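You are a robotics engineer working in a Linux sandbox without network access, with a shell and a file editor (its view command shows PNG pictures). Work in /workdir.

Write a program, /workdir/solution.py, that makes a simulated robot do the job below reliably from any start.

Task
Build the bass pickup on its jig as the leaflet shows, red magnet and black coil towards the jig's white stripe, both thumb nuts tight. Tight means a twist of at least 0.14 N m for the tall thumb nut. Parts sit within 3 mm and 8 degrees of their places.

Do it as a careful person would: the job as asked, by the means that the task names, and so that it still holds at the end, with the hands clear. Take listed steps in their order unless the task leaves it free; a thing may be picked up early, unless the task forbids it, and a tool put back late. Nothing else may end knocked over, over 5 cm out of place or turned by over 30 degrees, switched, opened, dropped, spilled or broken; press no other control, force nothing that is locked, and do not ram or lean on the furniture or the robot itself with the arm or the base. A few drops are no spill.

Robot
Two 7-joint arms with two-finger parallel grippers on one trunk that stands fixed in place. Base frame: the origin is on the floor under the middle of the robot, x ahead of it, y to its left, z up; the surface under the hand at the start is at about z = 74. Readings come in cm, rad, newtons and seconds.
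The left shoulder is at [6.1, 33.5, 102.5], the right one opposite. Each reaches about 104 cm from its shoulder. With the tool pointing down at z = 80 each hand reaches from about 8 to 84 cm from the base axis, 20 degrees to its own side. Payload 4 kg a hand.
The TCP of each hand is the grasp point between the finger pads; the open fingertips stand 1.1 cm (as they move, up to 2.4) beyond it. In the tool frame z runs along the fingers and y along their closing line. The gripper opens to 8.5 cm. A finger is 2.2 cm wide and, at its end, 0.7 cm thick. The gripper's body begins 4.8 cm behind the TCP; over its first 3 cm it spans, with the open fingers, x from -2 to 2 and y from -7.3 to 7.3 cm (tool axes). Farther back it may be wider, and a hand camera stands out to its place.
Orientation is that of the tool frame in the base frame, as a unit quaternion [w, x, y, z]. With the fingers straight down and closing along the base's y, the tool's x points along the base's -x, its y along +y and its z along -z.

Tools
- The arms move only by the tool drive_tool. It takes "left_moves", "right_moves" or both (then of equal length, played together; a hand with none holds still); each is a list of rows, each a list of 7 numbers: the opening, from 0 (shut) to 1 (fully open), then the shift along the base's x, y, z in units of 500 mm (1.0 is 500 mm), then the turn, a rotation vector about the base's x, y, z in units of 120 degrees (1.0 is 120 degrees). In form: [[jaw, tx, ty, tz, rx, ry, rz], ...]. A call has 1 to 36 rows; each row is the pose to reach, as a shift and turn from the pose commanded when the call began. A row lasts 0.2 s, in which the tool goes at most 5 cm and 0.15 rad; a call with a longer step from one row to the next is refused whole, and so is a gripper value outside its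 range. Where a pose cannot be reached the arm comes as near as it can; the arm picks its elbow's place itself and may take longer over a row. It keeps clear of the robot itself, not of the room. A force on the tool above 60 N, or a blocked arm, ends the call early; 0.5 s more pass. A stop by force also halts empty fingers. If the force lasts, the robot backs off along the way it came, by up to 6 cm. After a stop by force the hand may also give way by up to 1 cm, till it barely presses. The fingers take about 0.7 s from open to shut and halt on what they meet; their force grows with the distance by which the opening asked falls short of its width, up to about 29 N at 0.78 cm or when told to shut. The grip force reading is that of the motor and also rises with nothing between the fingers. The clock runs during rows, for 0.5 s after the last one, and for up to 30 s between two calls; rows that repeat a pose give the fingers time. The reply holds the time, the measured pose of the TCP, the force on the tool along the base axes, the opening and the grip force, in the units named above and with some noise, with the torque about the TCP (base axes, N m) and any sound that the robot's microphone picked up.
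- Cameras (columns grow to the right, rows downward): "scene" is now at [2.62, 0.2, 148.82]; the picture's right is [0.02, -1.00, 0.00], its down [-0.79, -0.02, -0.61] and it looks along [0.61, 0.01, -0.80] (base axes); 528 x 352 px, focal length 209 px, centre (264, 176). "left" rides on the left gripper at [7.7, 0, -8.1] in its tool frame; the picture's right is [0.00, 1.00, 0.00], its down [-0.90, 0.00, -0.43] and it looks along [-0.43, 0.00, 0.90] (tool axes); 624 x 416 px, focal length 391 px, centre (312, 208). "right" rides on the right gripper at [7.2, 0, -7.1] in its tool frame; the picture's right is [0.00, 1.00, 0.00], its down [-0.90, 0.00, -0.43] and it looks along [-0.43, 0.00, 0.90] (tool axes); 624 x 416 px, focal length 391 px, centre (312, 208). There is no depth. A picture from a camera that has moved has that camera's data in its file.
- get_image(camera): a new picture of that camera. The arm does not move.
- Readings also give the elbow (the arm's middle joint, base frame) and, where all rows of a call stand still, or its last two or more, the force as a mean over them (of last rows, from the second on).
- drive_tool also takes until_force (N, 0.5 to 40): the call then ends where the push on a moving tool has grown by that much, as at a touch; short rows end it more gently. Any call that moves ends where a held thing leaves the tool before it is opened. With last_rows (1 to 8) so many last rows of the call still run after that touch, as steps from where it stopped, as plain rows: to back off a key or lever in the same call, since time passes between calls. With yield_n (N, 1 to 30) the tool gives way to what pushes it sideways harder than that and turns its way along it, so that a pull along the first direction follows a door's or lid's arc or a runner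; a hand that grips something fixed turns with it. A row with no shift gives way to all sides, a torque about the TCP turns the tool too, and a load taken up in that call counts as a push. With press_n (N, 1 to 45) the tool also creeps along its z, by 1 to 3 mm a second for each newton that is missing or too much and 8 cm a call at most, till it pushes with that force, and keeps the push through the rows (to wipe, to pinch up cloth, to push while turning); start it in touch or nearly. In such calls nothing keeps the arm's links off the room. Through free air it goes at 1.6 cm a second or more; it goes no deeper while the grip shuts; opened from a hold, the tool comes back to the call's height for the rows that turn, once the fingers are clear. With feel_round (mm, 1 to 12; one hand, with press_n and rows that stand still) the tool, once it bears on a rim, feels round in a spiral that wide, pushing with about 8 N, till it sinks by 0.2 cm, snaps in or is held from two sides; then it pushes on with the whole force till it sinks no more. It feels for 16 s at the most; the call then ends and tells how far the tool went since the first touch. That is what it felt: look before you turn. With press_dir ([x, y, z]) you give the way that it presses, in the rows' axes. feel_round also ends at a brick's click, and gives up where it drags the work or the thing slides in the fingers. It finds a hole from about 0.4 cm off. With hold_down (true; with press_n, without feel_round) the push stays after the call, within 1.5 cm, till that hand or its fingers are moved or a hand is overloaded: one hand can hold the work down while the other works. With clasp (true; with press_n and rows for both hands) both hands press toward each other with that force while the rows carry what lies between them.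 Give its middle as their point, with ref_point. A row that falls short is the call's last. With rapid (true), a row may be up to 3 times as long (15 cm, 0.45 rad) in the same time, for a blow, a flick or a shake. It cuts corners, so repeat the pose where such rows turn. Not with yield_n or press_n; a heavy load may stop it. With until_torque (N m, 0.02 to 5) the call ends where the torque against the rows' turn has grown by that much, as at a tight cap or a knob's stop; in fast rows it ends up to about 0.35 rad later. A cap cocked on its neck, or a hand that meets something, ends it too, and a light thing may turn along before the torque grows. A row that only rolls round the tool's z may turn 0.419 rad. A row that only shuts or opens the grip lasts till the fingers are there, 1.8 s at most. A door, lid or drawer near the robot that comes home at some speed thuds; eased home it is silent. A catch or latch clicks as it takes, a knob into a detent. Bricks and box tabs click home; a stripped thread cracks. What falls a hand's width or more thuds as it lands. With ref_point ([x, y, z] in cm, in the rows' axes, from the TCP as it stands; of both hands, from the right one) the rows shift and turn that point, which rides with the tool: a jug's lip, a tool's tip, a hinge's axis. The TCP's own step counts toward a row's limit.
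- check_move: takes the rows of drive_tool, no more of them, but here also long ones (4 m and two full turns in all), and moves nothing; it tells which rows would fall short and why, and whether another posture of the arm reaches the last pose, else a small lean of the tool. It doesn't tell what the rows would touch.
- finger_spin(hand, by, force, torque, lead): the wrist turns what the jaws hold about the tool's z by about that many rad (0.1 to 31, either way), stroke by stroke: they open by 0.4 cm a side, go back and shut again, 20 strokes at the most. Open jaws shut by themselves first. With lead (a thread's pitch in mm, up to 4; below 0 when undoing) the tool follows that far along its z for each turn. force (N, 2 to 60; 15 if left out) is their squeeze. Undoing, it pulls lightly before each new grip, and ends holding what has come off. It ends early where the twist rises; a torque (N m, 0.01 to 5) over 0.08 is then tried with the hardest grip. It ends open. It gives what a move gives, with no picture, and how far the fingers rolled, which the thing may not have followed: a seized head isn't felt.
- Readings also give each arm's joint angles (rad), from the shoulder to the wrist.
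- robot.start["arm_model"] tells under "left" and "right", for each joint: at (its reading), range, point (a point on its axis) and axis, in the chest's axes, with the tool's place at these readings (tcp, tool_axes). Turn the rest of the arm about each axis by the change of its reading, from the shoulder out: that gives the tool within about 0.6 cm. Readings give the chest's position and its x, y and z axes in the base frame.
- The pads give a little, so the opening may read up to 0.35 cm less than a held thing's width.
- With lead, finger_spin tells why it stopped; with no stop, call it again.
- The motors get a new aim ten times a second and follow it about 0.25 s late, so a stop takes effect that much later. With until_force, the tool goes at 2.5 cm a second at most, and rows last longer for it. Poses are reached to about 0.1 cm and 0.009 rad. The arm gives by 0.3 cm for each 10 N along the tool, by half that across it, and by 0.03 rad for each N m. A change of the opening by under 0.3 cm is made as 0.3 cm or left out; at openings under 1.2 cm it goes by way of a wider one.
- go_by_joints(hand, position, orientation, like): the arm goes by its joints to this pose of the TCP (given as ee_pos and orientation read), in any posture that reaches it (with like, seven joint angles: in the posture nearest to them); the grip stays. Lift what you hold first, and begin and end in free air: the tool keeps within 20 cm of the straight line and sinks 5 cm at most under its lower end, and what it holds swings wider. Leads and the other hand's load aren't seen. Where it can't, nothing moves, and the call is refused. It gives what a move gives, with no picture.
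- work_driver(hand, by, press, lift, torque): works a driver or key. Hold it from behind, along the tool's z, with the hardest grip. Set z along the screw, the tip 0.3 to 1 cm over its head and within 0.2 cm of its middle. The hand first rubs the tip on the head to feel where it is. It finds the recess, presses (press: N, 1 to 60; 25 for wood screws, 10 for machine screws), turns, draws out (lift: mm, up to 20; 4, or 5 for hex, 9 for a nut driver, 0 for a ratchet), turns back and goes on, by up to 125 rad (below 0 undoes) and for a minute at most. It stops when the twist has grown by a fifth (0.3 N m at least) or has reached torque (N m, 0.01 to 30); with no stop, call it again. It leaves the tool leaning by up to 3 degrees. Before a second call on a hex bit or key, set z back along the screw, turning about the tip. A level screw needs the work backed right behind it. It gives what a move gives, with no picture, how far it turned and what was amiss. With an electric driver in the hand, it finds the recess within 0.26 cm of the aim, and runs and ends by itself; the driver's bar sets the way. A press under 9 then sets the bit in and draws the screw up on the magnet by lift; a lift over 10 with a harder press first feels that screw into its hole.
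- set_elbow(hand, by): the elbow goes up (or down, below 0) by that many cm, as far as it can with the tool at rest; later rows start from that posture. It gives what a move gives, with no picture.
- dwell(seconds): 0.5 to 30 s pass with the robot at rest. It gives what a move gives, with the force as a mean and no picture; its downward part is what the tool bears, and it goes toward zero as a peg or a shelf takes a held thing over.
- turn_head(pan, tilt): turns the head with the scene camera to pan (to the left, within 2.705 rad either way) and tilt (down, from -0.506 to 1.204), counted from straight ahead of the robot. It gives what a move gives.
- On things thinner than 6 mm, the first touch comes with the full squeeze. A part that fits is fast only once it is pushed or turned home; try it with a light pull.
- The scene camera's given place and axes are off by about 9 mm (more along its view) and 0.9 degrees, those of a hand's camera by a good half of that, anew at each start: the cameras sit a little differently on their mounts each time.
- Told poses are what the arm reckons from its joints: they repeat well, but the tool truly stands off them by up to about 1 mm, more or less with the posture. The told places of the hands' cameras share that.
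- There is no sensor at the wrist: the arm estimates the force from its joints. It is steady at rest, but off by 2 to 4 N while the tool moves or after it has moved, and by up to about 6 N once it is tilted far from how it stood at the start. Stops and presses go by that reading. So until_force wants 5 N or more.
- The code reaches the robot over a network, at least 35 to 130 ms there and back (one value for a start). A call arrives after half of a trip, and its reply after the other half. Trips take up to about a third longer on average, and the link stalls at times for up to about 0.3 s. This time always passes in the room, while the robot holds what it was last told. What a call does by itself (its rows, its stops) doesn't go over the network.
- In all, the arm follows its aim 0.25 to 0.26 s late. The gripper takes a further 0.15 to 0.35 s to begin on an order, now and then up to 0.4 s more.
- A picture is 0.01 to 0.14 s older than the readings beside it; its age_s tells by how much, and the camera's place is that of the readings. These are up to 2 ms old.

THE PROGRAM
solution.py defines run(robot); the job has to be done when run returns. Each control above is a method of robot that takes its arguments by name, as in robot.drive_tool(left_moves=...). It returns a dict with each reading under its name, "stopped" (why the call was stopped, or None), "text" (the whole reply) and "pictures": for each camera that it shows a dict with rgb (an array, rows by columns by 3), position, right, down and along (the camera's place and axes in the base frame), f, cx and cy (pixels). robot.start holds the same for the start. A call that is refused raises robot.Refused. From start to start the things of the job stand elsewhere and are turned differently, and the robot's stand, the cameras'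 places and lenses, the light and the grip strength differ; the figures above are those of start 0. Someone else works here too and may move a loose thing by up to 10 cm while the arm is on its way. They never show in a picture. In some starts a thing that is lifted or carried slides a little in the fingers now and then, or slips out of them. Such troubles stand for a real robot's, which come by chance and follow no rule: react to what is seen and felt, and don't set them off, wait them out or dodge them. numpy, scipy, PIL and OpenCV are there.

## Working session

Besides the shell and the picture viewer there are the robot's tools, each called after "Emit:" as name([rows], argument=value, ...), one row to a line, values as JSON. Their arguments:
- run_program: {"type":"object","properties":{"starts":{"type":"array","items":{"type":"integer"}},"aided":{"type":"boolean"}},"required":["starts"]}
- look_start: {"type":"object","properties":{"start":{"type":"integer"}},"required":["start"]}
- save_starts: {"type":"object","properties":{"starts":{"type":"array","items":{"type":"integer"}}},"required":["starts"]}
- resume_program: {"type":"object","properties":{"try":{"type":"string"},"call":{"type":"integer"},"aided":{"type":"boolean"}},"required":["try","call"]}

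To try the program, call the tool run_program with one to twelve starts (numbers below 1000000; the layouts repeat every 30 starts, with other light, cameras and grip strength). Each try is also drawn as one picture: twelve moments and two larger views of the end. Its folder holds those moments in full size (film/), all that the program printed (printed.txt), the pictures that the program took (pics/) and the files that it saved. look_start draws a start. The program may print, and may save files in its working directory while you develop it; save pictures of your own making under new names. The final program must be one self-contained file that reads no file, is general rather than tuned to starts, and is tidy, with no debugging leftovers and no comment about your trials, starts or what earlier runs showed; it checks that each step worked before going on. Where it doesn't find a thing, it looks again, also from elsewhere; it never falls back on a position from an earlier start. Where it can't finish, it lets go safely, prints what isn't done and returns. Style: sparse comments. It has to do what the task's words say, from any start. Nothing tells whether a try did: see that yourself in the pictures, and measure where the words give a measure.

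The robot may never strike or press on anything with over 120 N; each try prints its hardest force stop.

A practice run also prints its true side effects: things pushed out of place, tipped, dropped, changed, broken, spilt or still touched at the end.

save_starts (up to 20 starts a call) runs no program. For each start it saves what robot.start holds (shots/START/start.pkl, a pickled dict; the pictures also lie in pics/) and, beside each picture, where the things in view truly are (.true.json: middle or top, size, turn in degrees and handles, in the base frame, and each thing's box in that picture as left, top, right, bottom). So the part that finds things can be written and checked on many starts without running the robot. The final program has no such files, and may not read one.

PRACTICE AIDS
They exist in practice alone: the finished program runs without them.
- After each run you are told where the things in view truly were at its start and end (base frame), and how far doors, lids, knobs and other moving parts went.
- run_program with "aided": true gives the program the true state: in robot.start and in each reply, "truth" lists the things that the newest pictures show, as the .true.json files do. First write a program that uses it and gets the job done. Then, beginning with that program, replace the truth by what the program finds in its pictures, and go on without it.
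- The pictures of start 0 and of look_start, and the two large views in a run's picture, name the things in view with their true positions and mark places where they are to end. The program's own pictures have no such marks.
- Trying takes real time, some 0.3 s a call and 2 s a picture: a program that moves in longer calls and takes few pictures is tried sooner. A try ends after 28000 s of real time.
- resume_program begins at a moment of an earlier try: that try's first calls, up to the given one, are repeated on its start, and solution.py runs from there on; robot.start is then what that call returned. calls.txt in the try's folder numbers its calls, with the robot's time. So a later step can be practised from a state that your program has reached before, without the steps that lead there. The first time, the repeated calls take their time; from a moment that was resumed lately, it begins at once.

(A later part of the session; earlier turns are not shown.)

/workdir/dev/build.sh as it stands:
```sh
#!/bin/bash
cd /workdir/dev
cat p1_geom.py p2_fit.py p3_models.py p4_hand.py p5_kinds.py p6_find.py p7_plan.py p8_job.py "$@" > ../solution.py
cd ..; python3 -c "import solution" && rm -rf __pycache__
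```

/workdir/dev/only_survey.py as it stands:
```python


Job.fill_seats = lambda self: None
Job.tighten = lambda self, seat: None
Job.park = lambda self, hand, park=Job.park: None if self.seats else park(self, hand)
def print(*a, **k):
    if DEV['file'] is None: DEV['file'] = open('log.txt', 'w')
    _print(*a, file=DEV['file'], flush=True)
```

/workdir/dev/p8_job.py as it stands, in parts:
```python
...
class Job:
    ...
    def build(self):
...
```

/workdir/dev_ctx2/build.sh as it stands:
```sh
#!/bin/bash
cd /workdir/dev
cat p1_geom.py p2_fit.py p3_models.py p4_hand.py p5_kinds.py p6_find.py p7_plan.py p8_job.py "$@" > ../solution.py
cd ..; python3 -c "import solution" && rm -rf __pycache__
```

Emit:
run_program(starts=[30,31,34,36,38,39,40,41,42,43,44,45], aided=true)

```text
start 30: the program ran to its end; ended at 107 s after 57 calls; force stops 0; side effects: none; picture: runs/022_start30/film.png
truly, at the start (base frame, cm): brass base plate middle [57.1, -4.6, 75.6], turned -105.0 degrees; red bar magnet middle [75.2, 29.4, 75.0], turned 55.0 degrees; black coil middle [72.4, -10.3, 74.7], turned 93.0 degrees; pole piece middle [47.1, -3.6, 75.2], turned -67.0 degrees; pole piece middle [70.4, -22.7, 76.0], turned 166.0 degrees; pole piece middle [79.2, -37.4, 76.0], turned 158.0 degrees; pole piece middle [71.4, -30.9, 76.0], turned 158.0 degrees; blue bar magnet middle [70.8, 9.8, 75.3], turned -179.0 degrees; cream coil middle [77.1, 0.7, 74.7], turned -141.0 degrees; pole piece middle [66.2, -18.9, 75.2], turned -178.0 degrees; pole piece middle [53.8, 6.6, 75.2], turned -171.0 degrees; pole piece middle [70.1, -38.2, 76.0], turned 79.0 degrees; pole piece middle [79.5, -12.8, 75.2], turned 12.0 degrees; pickup cover middle [60.3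, 23.7, 76.4], turned 141.0 degrees; tall thumb nut middle [87.5, -27.4, 74.8], turned 44.0 degrees; tall thumb nut middle [49.5, -39.1, 74.8], turned -100.0 degrees
truly, at the end (base frame, cm): brass base plate middle [57.1, -4.6, 75.6], turned -105.0 degrees; red bar magnet middle [75.2, 29.4, 75.0], turned 55.0 degrees; black coil middle [72.4, -10.3, 74.7], turned 93.0 degrees; pole piece middle [70.4, -22.7, 76.0], turned 166.0 degrees; blue bar magnet middle [70.8, 9.8, 75.3], turned -179.0 degrees; cream coil middle [77.1, 0.7, 74.7], turned -141.0 degrees; pole piece middle [66.2, -18.9, 75.2], turned -178.0 degrees; pole piece middle [79.5, -12.8, 75.2], turned 12.0 degrees; pickup cover middle [60.3, 23.7, 76.4], turned 141.0 degrees; cover board middle [68.6, 18.3, 74.7], turned -95.0 degrees; leaflet middle [94.3, -1.5, 87.3], turned -90.0 degrees; pole piece board middle [69.7, -30.2, 74.8], turned -90.0 degrees; burnt valve middle [66.6, 35.5, 79.1], turned -90.0 degrees; valve holding block middle [66.6, 35.5, 75.0], turned -90.0 degrees; red cage nut middle [65.4, 56.2, 91.0], turned -90.0 degrees; valve cage middle [65.4, 56.2, 84.7], turned -90.0 degrees

start 31: the program ran to its end; ended at 102 s after 55 calls; force stops 0; side effects: none; picture: runs/022_start31/film.png
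truly, at the start (base frame, cm): brass base plate middle [67.1, 9.8, 76.4], turned 114.0 degrees; red bar magnet middle [63.6, 22.2, 74.5], turned -25.0 degrees; black coil middle [70.1, -38.0, 75.5], turned 84.0 degrees; pole piece middle [48.8, -22.0, 75.2], turned 113.0 degrees; pole piece middle [45.1, -17.5, 75.2], turned -12.0 degrees; pole piece middle [55.8, -51.0, 75.2], turned -52.0 degrees; pole piece middle [75.4, -43.5, 75.2], turned -112.0 degrees; blue bar magnet middle [68.8, -2.7, 74.5], turned -2.0 degrees; cream coil middle [69.1, -18.1, 74.7], turned 90.0 degrees; pole piece middle [38.6, -0.3, 75.2], turned 113.0 degrees; pole piece middle [65.1, -13.4, 75.2], turned 121.0 degrees; pole piece middle [62.5, -31.3, 76.0], turned -87.0 degrees; pole piece middle [73.5, -21.2, 75.2], turned 165.0 degrees; pickup cover middle [42.6, 13.4, 76.2], turned -140.0 degrees; tall thumb nut middle [39.2, -14.0, 74.8], turned -59.0 degrees; tall thumb nut middle [47.2, -5.9, 74.8], turned 73.0 degrees
truly, at the end (base frame, cm): brass base plate middle [67.1, 9.8, 76.4], turned 114.0 degrees; red bar magnet middle [63.6, 22.2, 74.5], turned -25.0 degrees; black coil middle [70.1, -38.0, 75.5], turned 84.0 degrees; pole piece middle [48.8, -22.0, 75.2], turned 113.0 degrees; pole piece middle [45.1, -17.5, 75.2], turned -12.0 degrees; blue bar magnet middle [68.8, -2.7, 74.5], turned -2.0 degrees; cream coil middle [69.1, -18.1, 74.7], turned 90.0 degrees; pole piece middle [65.1, -13.4, 75.2], turned 121.0 degrees; pole piece middle [62.5, -31.3, 76.0], turned -87.0 degrees; pole piece middle [73.5, -21.2, 75.2], turned 165.0 degrees; pickup cover middle [42.6, 13.4, 76.2], turned -140.0 degrees; tall thumb nut middle [39.2, -14.0, 74.8], turned -59.0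 degrees; tall thumb nut middle [47.2, -5.9, 74.8], turned 73.0 degrees; cover board middle [56.6, 11.4, 74.7], turned -99.0 degrees; leaflet middle [87.0, -11.0, 87.3], turned -90.0 degrees; red cage nut middle [55.4, 51.2, 91.0], turned -90.0 degrees
truly, parts that move: valve amplifier tone knob turns from 0 (shut) to 300 (open) degrees: 0 at the start, 0 to 0 on the way, 0 at the end

start 34: the program ran to its end; ended at 100 s after 54 calls; force stops 0; side effects: none; picture: runs/022_start34/film.png
truly, at the start (base frame, cm): brass base plate middle [51.1, 27.4, 76.4], turned -95.0 degrees; red bar magnet middle [77.7, 3.0, 74.5], turned 53.0 degrees; black coil middle [61.8, -34.6, 75.3], turned -64.0 degrees; pole piece middle [60.0, -25.4, 76.0], turned -114.0 degrees; pole piece middle [68.8, 1.6, 75.2], turned -19.0 degrees; pole piece middle [69.7, -14.0, 75.2], turned -8.0 degrees; pole piece middle [49.9, -36.2, 76.0], turned -140.0 degrees; blue bar magnet middle [72.4, 11.0, 75.0], turned -163.0 degrees; cream coil middle [75.0, -8.1, 74.7], turned 112.0 degrees; pole piece middle [53.1, -10.7, 75.2], turned -17.0 degrees; pole piece middle [55.5, -29.1, 76.0], turned 149.0 degrees; pole piece middle [51.8, -13.5, 75.2], turned 174.0 degrees; pole piece middle [54.3, -3.4, 75.2], turned -76.0 degrees; pickup cover middle [50.0, 6.1, 75.6], turned 156.0 degrees; tall thumb nut middle [46.5, -10.8, 74.8], turned 107.0 degrees; tall thumb nut middle [56.2, -17.8, 75.4], turned 30.0 degrees
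truly, at the end (base frame, cm): brass base plate middle [51.1, 27.4, 76.4], turned -95.0 degrees; red bar magnet middle [77.7, 3.0, 74.5], turned 53.0 degrees; black coil middle [61.8, -34.6, 75.3], turned -64.0 degrees; pole piece middle [60.0, -25.4, 76.0], turned -114.0 degrees; pole piece middle [68.8, 1.6, 75.2], turned -19.0 degrees; pole piece middle [69.7, -14.0, 75.2], turned -8.0 degrees; blue bar magnet middle [72.4, 11.0, 75.0], turned -163.0 degrees; cream coil middle [75.0, -8.1, 74.7], turned 112.0 degrees; pole piece middle [53.1, -10.7, 75.2], turned -17.0 degrees; pole piece middle [51.8, -13.5, 75.2], turned 174.0 degrees; pole piece middle [54.3, -3.4, 75.2], turned -76.0 degrees; pickup cover middle [50.0, 6.1, 75.6], turned 156.0 degrees; tall thumb nut middle [46.5, -10.8, 74.8], turned 107.0 degrees; tall thumb nut middle [56.2, -17.8, 75.4], turned 30.0 degrees; cover board middle [59.6, 17.9, 74.7], turned -102.0 degrees; leaflet middle [92.0, -6.0, 87.3], turned -90.0 degrees

start 36: the program ran to its end; ended at 109 s after 59 calls; force stops 0; side effects: none; picture: runs/022_start36/film.png
truly, at the start (base frame, cm): brass base plate middle [74.9, 10.5, 76.8], turned -81.0 degrees; red bar magnet middle [77.9, 24.6, 75.3], turned 46.0 degrees; black coil middle [76.1, -13.0, 74.7], turned 179.0 degrees; pole piece middle [54.3, -5.7, 75.2], turned 119.0 degrees; pole piece middle [57.1, 3.2, 75.2], turned 173.0 degrees; pole piece middle [52.2, 1.4, 75.2], turned -51.0 degrees; pole piece middle [70.1, -28.1, 76.0], turned 76.0 degrees; blue bar magnet middle [49.1, 11.1, 74.5], turned 103.0 degrees; cream coil middle [56.8, -12.5, 74.7], turned -36.0 degrees; pole piece middle [43.4, -18.2, 75.2], turned 2.0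 degrees; pole piece middle [56.4, -29.7, 74.5], turned -90.0 degrees; pole piece middle [77.0, -35.3, 76.0], turned 121.0 degrees; pole piece middle [69.2, -44.6, 75.2], turned -80.0 degrees; pickup cover middle [59.8, 22.1, 76.4], turned 125.0 degrees; tall thumb nut middle [81.1, -31.7, 75.3], turned 2.0 degrees; tall thumb nut middle [69.8, -19.9, 75.6], turned -16.0 degrees
truly, at the end (base frame, cm): brass base plate middle [74.9, 10.5, 76.8], turned -81.0 degrees; red bar magnet middle [77.9, 24.6, 75.3], turned 46.0 degrees; black coil middle [76.1, -13.0, 74.7], turned 179.0 degrees; pole piece middle [54.3, -5.7, 75.2], turned 119.0 degrees; pole piece middle [57.1, 3.2, 75.2], turned 173.0 degrees; pole piece middle [52.2, 1.4, 75.2], turned -51.0 degrees; pole piece middle [70.1, -28.1, 76.0], turned 76.0 degrees; blue bar magnet middle [49.1, 11.1, 74.5], turned 103.0 degrees; cream coil middle [56.8, -12.5, 74.7], turned -36.0 degrees; pole piece middle [43.4, -18.2, 75.2], turned 2.0 degrees; pole piece middle [56.4, -29.7, 74.5], turned -90.0 degrees; pickup cover middle [59.8, 22.1, 76.4], turned 125.0 degrees; tall thumb nut middle [69.8, -19.9, 75.6], turned -16.0 degrees; cover board middle [69.6, 16.2, 74.7], turned -84.0 degrees; pole piece board middle [69.5, -28.0, 74.8], turned -91.0 degrees; leaflet middle [94.9, -8.4, 87.3], turned -90.0 degrees
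truly, parts that move: valve amplifier tone knob turns from 0 (shut) to 300 (open) degrees: 0 at the start, 0 to 0 on the way, 0 at the end

start 38: the program ran to its end; ended at 105 s after 56 calls; force stops 0; side effects: none; picture: runs/022_start38/film.png
truly, at the start (base frame, cm): brass base plate middle [61.6, 14.3, 77.1], turned -93.0 degrees; red bar magnet middle [69.5, -1.9, 74.5], turned 80.0 degrees; black coil middle [75.5, -19.4, 74.7], turned 169.0 degrees; pole piece middle [65.1, -30.6, 76.0], turned -14.0 degrees; pole piece middle [55.1, -19.2, 75.2], turned -91.0 degrees; pole piece middle [43.9, -14.1, 75.2], turned -66.0 degrees; blue bar magnet middle [47.4, -5.0, 74.5], turned 4.0 degrees; cream coil middle [39.2, -26.3, 74.7], turned 43.0 degrees; pole piece middle [71.2, -47.0, 75.2], turned -101.0 degrees; pole piece middle [42.4, -9.9, 75.2], turned 161.0 degrees; pole piece middle [50.4, -17.4, 75.2], turned 88.0 degrees; pole piece middle [66.4, -25.6, 76.0], turned 130.0 degrees; pickup cover middle [47.2, 14.8, 76.4], turned -116.0 degrees; tall thumb nut middle [68.0, -12.2, 74.8], turned 115.0 degrees; tall thumb nut middle [81.2, -39.7, 74.8], turned -22.0 degrees; pole piece board middle [63.6, -32.5, 74.8], turned -90.0 degrees
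truly, at the end (base frame, cm): brass base plate middle [61.6, 14.3, 77.1], turned -93.0 degrees; red bar magnet middle [69.5, -1.9, 74.5], turned 80.0 degrees; black coil middle [75.5, -19.4, 74.7], turned 169.0 degrees; pole piece middle [73.0, -22.6, 74.5], turned 178.0 degrees; pole piece middle [65.1, -30.6, 76.0], turned -14.0 degrees; pole piece middle [55.1, -19.2, 75.2], turned -91.0 degrees; pole piece middle [43.9, -14.1, 75.2], turned -66.0 degrees; blue bar magnet middle [47.4, -5.0, 74.5], turned 4.0 degrees; cream coil middle [39.2, -26.3, 74.7], turned 43.0 degrees; pole piece middle [50.4, -17.4, 75.2], turned 88.0 degrees; pole piece middle [66.4, -25.6, 76.0], turned 130.0 degrees; pickup cover middle [47.2, 14.8, 76.4], turned -116.0 degrees; tall thumb nut middle [68.0, -12.2, 74.8], turned 115.0 degrees; tall thumb nut middle [81.2, -39.7, 74.8], turned -22.0 degrees; cover board middle [59.9, 14.4, 74.7], turned -93.0 degrees; pole piece board middle [63.6, -32.5, 74.8], turned -90.0 degrees
truly, parts that move: valve amplifier tone knob turns from 0 (shut) to 300 (open) degrees: 0 at the start, 0 to 0 on the way, 0 at the end; valve amplifier volume knob turns from 0 (shut) to 300 (open) degrees: 0 at the start, 0 to 0 on the way, 0 at the end

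start 39: the program ran to its end; ended at 100 s after 55 calls; force stops 0; side effects: none; picture: runs/022_start39/film.png
truly, at the start (base frame, cm): brass base plate middle [71.4, 12.0, 76.7], turned -145.0 degrees; red bar magnet middle [49.5, -4.7, 74.5], turned -9.0 degrees; black coil middle [46.6, -14.0, 74.7], turned 16.0 degrees; pole piece middle [68.8, -34.4, 76.0], turned -82.0 degrees; pole piece middle [53.7, 1.0, 75.2], turned -169.0 degrees; pole piece middle [62.2, -17.8, 74.8], turned 28.0 degrees; pole piece middle [71.5, -35.8, 76.0], turned 87.0 degrees; blue bar magnet middle [45.4, 20.2, 74.5], turned 69.0 degrees; cream coil middle [73.6, -12.4, 74.7], turned 30.0 degrees; pole piece middle [42.0, -27.9, 75.2], turned 41.0 degrees; pole piece middle [65.3, -24.7, 76.0], turned 146.0 degrees; pole piece middle [74.0, -42.4, 75.2], turned -177.0 degrees; pole piece middle [58.4, -39.1, 75.2], turned 179.0 degrees; pickup cover middle [47.8, 10.7, 76.2], turned -168.0 degrees; tall thumb nut middle [69.2, -23.9, 75.6], turned -71.0 degrees; tall thumb nut middle [48.4, -44.7, 74.8], turned -45.0 degrees
truly, at the end (base frame, cm): brass base plate middle [71.4, 12.0, 76.7], turned -145.0 degrees; red bar magnet middle [49.5, -4.7, 74.5], turned -9.0 degrees; black coil middle [46.6, -14.0, 74.7], turned 16.0 degrees; pole piece middle [53.7, 1.0, 75.2], turned -169.0 degrees; pole piece middle [62.2, -17.8, 74.8], turned 28.0 degrees; blue bar magnet middle [45.4, 20.2, 74.5], turned 69.0 degrees; cream coil middle [73.6, -12.4, 74.7], turned 30.0 degrees; pole piece middle [65.3, -24.7, 76.0], turned 146.0 degrees; pickup cover middle [47.8, 10.7, 76.2], turned -168.0 degrees; tall thumb nut middle [69.2, -23.9, 75.6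], turned -71.0 degrees; cover board middle [63.1, 16.5, 74.7], turned -90.0 degrees; pole piece board middle [63.6, -27.5, 74.8], turned -90.0 degrees; leaflet middle [92.0, -6.4, 87.3], turned -90.0 degrees; new valve middle [60.4, 49.7, 83.6], turned -90.0 degrees; red cage nut middle [60.4, 56.2, 91.0], turned -90.0 degrees; burnt valve middle [61.6, 35.5, 79.1], turned -90.0 degrees
truly, parts that move: valve amplifier tone knob turns from 0 (shut) to 300 (open) degrees: 0 at the start, 0 to 0 on the way, 0 at the end; valve amplifier volume knob turns from 0 (shut) to 300 (open) degrees: 0 at the start, 0 to 0 on the way, 0 at the end

start 40: the program ran to its end; ended at 104 s after 58 calls; force stops 0; side effects: none; picture: runs/022_start40/film.png
truly, at the start (base frame, cm): brass base plate middle [61.9, 20.2, 76.4], turned -8.0 degrees; red bar magnet middle [74.1, 29.1, 74.5], turned 134.0 degrees; black coil middle [47.2, -29.5, 74.7], turned 153.0 degrees; pole piece middle [75.9, -9.3, 75.2], turned -117.0 degrees; pole piece middle [48.9, -0.2, 75.2], turned -9.0 degrees; pole piece middle [84.2, -10.7, 75.2], turned -40.0 degrees; pole piece middle [70.5, -31.7, 76.0], turned 3.0 degrees; blue bar magnet middle [82.5, -4.2, 74.5], turned 89.0 degrees; cream coil middle [82.3, -30.6, 75.2], turned 52.0 degrees; pole piece middle [47.4, -44.6, 75.2], turned -136.0 degrees; pole piece middle [48.2, -37.4, 75.2], turned 155.0 degrees; pole piece middle [49.7, -22.9, 75.2], turned 44.0 degrees; pole piece middle [73.1, -43.8, 75.2], turned 8.0 degrees; pickup cover middle [51.8, -9.6, 75.6], turned 21.0 degrees; tall thumb nut middle [75.9, -15.9, 74.8], turned 134.0 degrees; tall thumb nut middle [76.0, -22.3, 75.2], turned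 57.0 degrees
truly, at the end (base frame, cm): brass base plate middle [61.9, 20.2, 76.4], turned -8.0 degrees; red bar magnet middle [74.1, 29.1, 74.5], turned 134.0 degrees; black coil middle [47.2, -29.5, 74.7], turned 153.0 degrees; pole piece middle [75.9, -9.3, 75.2], turned -117.0 degrees; pole piece middle [84.2, -10.7, 75.2], turned -40.0 degrees; pole piece middle [70.5, -31.7, 76.0], turned 3.0 degrees; blue bar magnet middle [82.5, -4.2, 74.5], turned 89.0 degrees; cream coil middle [82.3, -30.6, 75.2], turned 52.0 degrees; pole piece middle [49.7, -22.9, 75.2], turned 44.0 degrees; pickup cover middle [51.8, -9.6, 75.6], turned 21.0 degrees; tall thumb nut middle [75.9, -15.9, 74.8], turned 134.0 degrees; tall thumb nut middle [76.0, -22.3, 75.2], turned 57.0 degrees; cover board middle [68.1, 11.5, 74.7], turned -90.0 degrees; pole piece board middle [68.6, -32.5, 74.8], turned -90.0 degrees; leaflet middle [97.0, -11.0, 87.3], turned -90.0 degrees; burnt valve middle [66.6, 30.5, 79.1], turned -90.0 degrees
truly, parts that move: valve amplifier tone knob turns from 0 (shut) to 300 (open) degrees: 0 at the start, 0 to 0 on the way, 0 at the end; valve amplifier volume knob turns from 0 (shut) to 300 (open) degrees: 0 at the start, 0 to 0 on the way, 0 at the end

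start 41: the program ran to its end; ended at 108 s after 57 calls; force stops 0; side effects: none; picture: runs/022_start41/film.png
truly, at the start (base frame, cm): brass base plate middle [71.5, -11.8, 76.7], turned -16.0 degrees; red bar magnet middle [78.3, -8.5, 74.5], turned 122.0 degrees; black coil middle [70.6, -32.5, 75.5], turned -90.0 degrees; pole piece middle [68.7, -40.0, 76.0], turned 169.0 degrees; pole piece middle [56.3, -26.1, 75.2], turned 75.0 degrees; pole piece middle [78.3, -18.6, 75.2], turned 147.0 degrees; pole piece middle [73.0, -51.2, 75.2], turned 119.0 degrees; blue bar magnet middle [71.3, -18.7, 74.5], turned 91.0 degrees; cream coil middle [57.0, -15.5, 74.7], turned 92.0 degrees; pole piece middle [76.0, -30.3, 76.0], turned -38.0 degrees; pole piece middle [72.8, -44.5, 75.2], turned -100.0 degrees; pole piece middle [67.4, -28.2, 76.0], turned 140.0 degrees; pole piece middle [60.2, -45.0, 75.2], turned 32.0 degrees; pickup cover middle [48.0, -12.6, 75.6], turned -81.0 degrees; tall thumb nut middle [83.7, -37.4, 74.8], turned -136.0 degrees; tall thumb nut middle [44.1, -28.0, 74.8], turned 145.0 degrees
truly, at the end (base frame, cm): brass base plate middle [71.5, -11.8, 76.7], turned -16.0 degrees; red bar magnet middle [78.3, -8.5, 74.5], turned 122.0 degrees; black coil middle [70.6, -32.5, 75.5], turned -90.0 degrees; pole piece middle [68.7, -40.0, 76.0], turned 169.0 degrees; pole piece middle [56.3, -26.1, 75.2], turned 75.0 degrees; pole piece middle [78.3, -18.6, 75.2], turned 147.0 degrees; blue bar magnet middle [71.3, -18.7, 74.5], turned 91.0 degrees; cream coil middle [57.0, -15.5, 74.7], turned 92.0 degrees; pole piece middle [76.0, -30.3, 76.0], turned -38.0 degrees; pole piece middle [72.8, -44.5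, 75.2], turned -100.0 degrees; pole piece middle [67.4, -28.2, 76.0], turned 140.0 degrees; pole piece middle [60.2, -45.0, 75.2], turned 32.0 degrees; pickup cover middle [48.0, -12.6, 75.6], turned -81.0 degrees; tall thumb nut middle [83.7, -37.4, 74.8], turned -136.0 degrees; tall thumb nut middle [44.1, -28.0, 74.8], turned 145.0 degrees; cover board middle [68.1, 11.5, 74.7], turned -90.0 degrees
truly, parts that move: valve amplifier tone knob turns from 0 (shut) to 300 (open) degrees: 0 at the start, 0 to 0 on the way, 0 at the end; valve amplifier volume knob turns from 0 (shut) to 300 (open) degrees: 0 at the start, 0 to 0 on the way, 0 at the end

start 42: the program ran to its end; ended at 99 s after 56 calls; force stops 0; side effects: none; picture: runs/022_start42/film.png
truly, at the start (base frame, cm): brass base plate middle [50.1, -13.4, 75.6], turned -36.0 degrees; red bar magnet middle [36.5, -5.5, 74.5], turned -152.0 degrees; black coil middle [72.6, -4.9, 74.7], turned -169.0 degrees; pole piece middle [71.2, -13.2, 75.2], turned -104.0 degrees; pole piece middle [70.1, -9.3, 75.2], turned 27.0 degrees; pole piece middle [69.2, -0.8, 75.2], turned -180.0 degrees; pole piece middle [43.4, -1.6, 75.2], turned -62.0 degrees; blue bar magnet middle [78.3, 8.0, 74.5], turned 124.0 degrees; cream coil middle [65.0, -34.0, 75.5], turned 87.0 degrees; pole piece middle [40.9, -33.1, 75.2], turned 143.0 degrees; pole piece middle [74.3, -12.8, 75.2], turned 100.0 degrees; pole piece middle [58.1, -47.0, 75.2], turned 59.0 degrees; pole piece middle [73.2, -21.3, 75.2], turned 148.0 degrees; pickup cover middle [56.0, 17.9, 76.4], turned 30.0 degrees; tall thumb nut middle [71.9, -45.7, 74.8], turned 79.0 degrees; tall thumb nut middle [72.1,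 -17.1, 74.8], turned -162.0 degrees
truly, at the end (base frame, cm): brass base plate middle [50.1, -13.4, 75.6], turned -36.0 degrees; red bar magnet middle [36.5, -5.5, 74.5], turned -152.0 degrees; black coil middle [72.6, -4.9, 74.7], turned -169.0 degrees; pole piece middle [71.2, -13.2, 75.2], turned -104.0 degrees; pole piece middle [70.1, -9.3, 75.2], turned 27.0 degrees; pole piece middle [69.2, -0.8, 75.2], turned -180.0 degrees; blue bar magnet middle [78.3, 8.0, 74.5], turned 124.0 degrees; cream coil middle [65.0, -34.0, 75.5], turned 87.0 degrees; pole piece middle [74.3, -12.8, 75.2], turned 100.0 degrees; pickup cover middle [56.0, 17.9, 76.4], turned 30.0 degrees; tall thumb nut middle [71.9, -45.7, 74.8], turned 79.0 degrees; tall thumb nut middle [72.1, -17.1, 74.8], turned -162.0 degrees; cover board middle [63.1, 11.5, 74.7], turned -90.0 degrees; pole piece board middle [63.6, -32.5, 74.8], turned -90.0 degrees; leaflet middle [92.0, -11.0, 87.3], turned -90.0 degrees; red cage nut middle [60.4, 51.2, 91.0], turned -90.0 degrees
truly, parts that move: valve amplifier tone knob turns from 0 (shut) to 300 (open) degrees: 0 at the start, 0 to 0 on the way, 0 at the end; valve amplifier volume knob turns from 0 (shut) to 300 (open) degrees: 0 at the start, 0 to 0 on the way, 0 at the end

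start 43: the program ran to its end; ended at 111 s after 59 calls; force stops 0; side effects: none; picture: runs/022_start43/film.png
truly, at the start (base frame, cm): brass base plate middle [49.1, -0.1, 75.6], turned -155.0 degrees; red bar magnet middle [58.3, -3.3, 74.5], turned 5.0 degrees; black coil middle [57.5, -42.6, 74.7], turned 176.0 degrees; pole piece middle [77.9, -22.0, 76.0], turned -122.0 degrees; pole piece middle [64.2, 6.0, 75.2], turned -147.0 degrees; pole piece middle [71.8, -14.2, 75.2], turned -36.0 degrees; pole piece middle [51.7, -8.7, 75.2], turned 170.0 degrees; blue bar magnet middle [67.9, 11.6, 75.3], turned -44.0 degrees; cream coil middle [39.2, -22.4, 74.7], turned 14.0 degrees; pole piece middle [47.8, -36.4, 75.2], turned 46.0 degrees; pole piece middle [79.8, -2.7, 75.2], turned 154.0 degrees; pole piece middle [77.7, 1.6, 75.2], turned -132.0 degrees; pole piece middle [57.0, -12.8, 75.2], turned 103.0 degrees; pickup cover middle [46.0, 22.8, 76.1], turned -143.0 degrees; tall thumb nut middle [79.5, -7.7, 74.8], turned -37.0 degrees; tall thumb nut middle [67.2, -37.9, 75.2], turned -97.0 degrees
truly, at the end (base frame, cm): brass base plate middle [49.1, -0.1, 75.6], turned -155.0 degrees; red bar magnet middle [58.3, -3.3, 74.5], turned 5.0 degrees; pole piece middle [77.9, -22.0, 76.0], turned -122.0 degrees; pole piece middle [71.8, -14.2, 75.2], turned -36.0 degrees; pole piece middle [51.7, -8.7, 75.2], turned 170.0 degrees; blue bar magnet middle [67.9, 11.6, 75.3], turned -44.0 degrees; cream coil middle [39.2, -22.4, 74.7], turned 14.0 degrees; pole piece middle [79.8, -2.7, 75.2], turned 154.0 degrees; pole piece middle [77.7, 1.6, 75.2], turned -132.0 degrees; pole piece middle [57.0, -12.8, 75.2], turned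 103.0 degrees; pickup cover middle [46.0, 22.8, 76.1], turned -143.0 degrees; tall thumb nut middle [79.5, -7.7, 74.8], turned -37.0 degrees; cover board middle [62.4, 18.3, 74.7], turned -87.0 degrees; pole piece board middle [70.7, -28.8, 74.8], turned -96.0 degrees; leaflet middle [95.7, -8.3, 87.3], turned -94.0 degrees; burnt valve middle [66.6, 35.5, 79.1], turned -90.0 degrees

start 44: the program ran to its end; ended at 95 s after 54 calls; force stops 0; side effects: none; picture: runs/022_start44/film.png
truly, at the start (base frame, cm): brass base plate middle [66.4, 2.6, 77.0], turned -85.0 degrees; red bar magnet middle [54.7, 10.8, 75.3], turned 123.0 degrees; black coil middle [40.4, -46.5, 74.7], turned 19.0 degrees; pole piece middle [46.2, -2.4, 75.2], turned 113.0 degrees; pole piece middle [55.3, -46.4, 75.2], turned 121.0 degrees; pole piece middle [54.0, -7.1, 75.2], turned -114.0 degrees; pole piece middle [44.0, -29.4, 75.2], turned -10.0 degrees; blue bar magnet middle [77.3, -6.6, 74.5], turned -114.0 degrees; cream coil middle [74.1, -17.5, 74.7], turned 83.0 degrees; pole piece middle [68.7, -31.5, 76.0], turned -68.0 degrees; pole piece middle [50.9, -16.1, 75.2], turned -8.0 degrees; pole piece middle [65.7, -28.1, 76.0], turned 164.0 degrees; pole piece middle [69.0, -12.0, 75.2], turned 118.0 degrees; pickup cover middle [37.2, 2.0, 75.6], turned -87.0 degrees; tall thumb nut middle [80.2, -37.2, 74.8], turned 43.0 degrees; tall thumb nut middle [63.3, -48.6, 74.8], turned 108.0 degrees
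truly, at the end (base frame, cm): brass base plate middle [66.4, 2.6, 77.0], turned -85.0 degrees; red bar magnet middle [54.7, 10.8, 75.3], turned 123.0 degrees; pole piece middle [46.2, -2.4, 75.2], turned 113.0 degrees; pole piece middle [54.0, -7.1, 75.2], turned -114.0 degrees; blue bar magnet middle [77.3, -6.6, 74.5], turned -114.0 degrees; cream coil middle [74.1, -17.5, 74.7], turned 83.0 degrees; pole piece middle [68.7, -31.5, 76.0], turned -68.0 degrees; pole piece middle [50.9, -16.1, 75.2], turned -8.0 degrees; pole piece middle [65.7, -28.1, 76.0], turned 164.0 degrees; pole piece middle [69.0, -12.0, 75.2], turned 118.0 degrees; pickup cover middle [37.2, 2.0, 75.6], turned -87.0 degrees; cover board middle [63.1, 11.5, 74.7], turned -90.0 degrees; pole piece board middle [62.6, -33.8, 74.8], turned -94.0 degrees; leaflet middle [91.5, -9.7, 87.3], turned -89.0 degrees; red cage nut middle [60.4, 51.2, 91.0], turned -90.0 degrees; new valve middle [60.4, 44.7, 83.6], turned -90.0 degrees
truly, parts that move: valve amplifier tone knob turns from 0 (shut) to 300 (open) degrees: 0 at the start, 0 to 0 on the way, 0 at the end; valve amplifier volume knob turns from 0 (shut) to 300 (open) degrees: 0 at the start, 0 to 0 on the way, 0 at the end

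start 45: the program ran to its end; ended at 101 s after 55 calls; force stops 0; side effects: none; picture: runs/022_start45/film.png
truly, at the start (base frame, cm): brass base plate middle [75.2, 23.4, 75.6], turned 133.0 degrees; red bar magnet middle [75.0, -0.7, 74.5], turned -29.0 degrees; black coil middle [65.4, -46.8, 74.7], turned 142.0 degrees; pole piece middle [68.7, -14.5, 75.2], turned 142.0 degrees; pole piece middle [42.6, -9.2, 75.2], turned -75.0 degrees; pole piece middle [65.6, -38.2, 76.0], turned -161.0 degrees; pole piece middle [70.3, -10.2, 75.2], turned -52.0 degrees; blue bar magnet middle [71.2, 20.9, 75.1], turned -30.0 degrees; cream coil middle [74.4, -36.3, 75.5], turned 155.0 degrees; pole piece middle [43.2, -34.2, 75.2], turned 49.0 degrees; pole piece middle [61.8, -32.8, 76.0], turned -134.0 degrees; pole piece middle [43.2, -24.5, 75.2], turned -172.0 degrees; pole piece middle [65.7, -27.5, 76.0], turned -41.0 degrees; pickup cover middle [52.7, 10.6, 76.4], turned 89.0 degrees; tall thumb nut middle [60.5, -20.1, 75.6], turned -171.0 degrees; tall thumb nut middle [50.3, -17.2, 74.8], turned 129.0 degrees
truly, at the end (base frame, cm): brass base plate middle [75.2, 23.4, 75.6], turned 133.0 degrees; red bar magnet middle [75.0, -0.7, 74.5], turned -29.0 degrees; black coil middle [65.4, -46.8, 74.7], turned 142.0 degrees; pole piece middle [68.7, -14.5, 75.2], turned 142.0 degrees; pole piece middle [70.3, -10.2, 75.2], turned -52.0 degrees; blue bar magnet middle [71.2, 20.9, 75.1], turned -30.0 degrees; cream coil middle [74.4, -36.3, 75.5], turned 155.0 degrees; pole piece middle [43.2, -34.2, 75.2], turned 49.0 degrees; pole piece middle [61.8, -32.8, 76.0], turned -134.0 degrees; pole piece middle [65.7, -27.5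, 76.0], turned -41.0 degrees; pickup cover middle [52.7, 10.6, 76.4], turned 89.0 degrees; tall thumb nut middle [60.5, -20.1, 75.6], turned -171.0 degrees; tall thumb nut middle [50.3, -17.2, 74.8], turned 129.0 degrees; cover board middle [57.9, 13.6, 74.7], turned -90.0 degrees; pole piece board middle [63.6, -32.5, 74.8], turned -90.0 degrees; leaflet middle [91.1, -9.6, 87.3], turned -88.0 degrees
truly, parts that move: valve amplifier tone knob turns from 0 (shut) to 300 (open) degrees: 0 at the start, 0 to 0 on the way, 0 at the end
```

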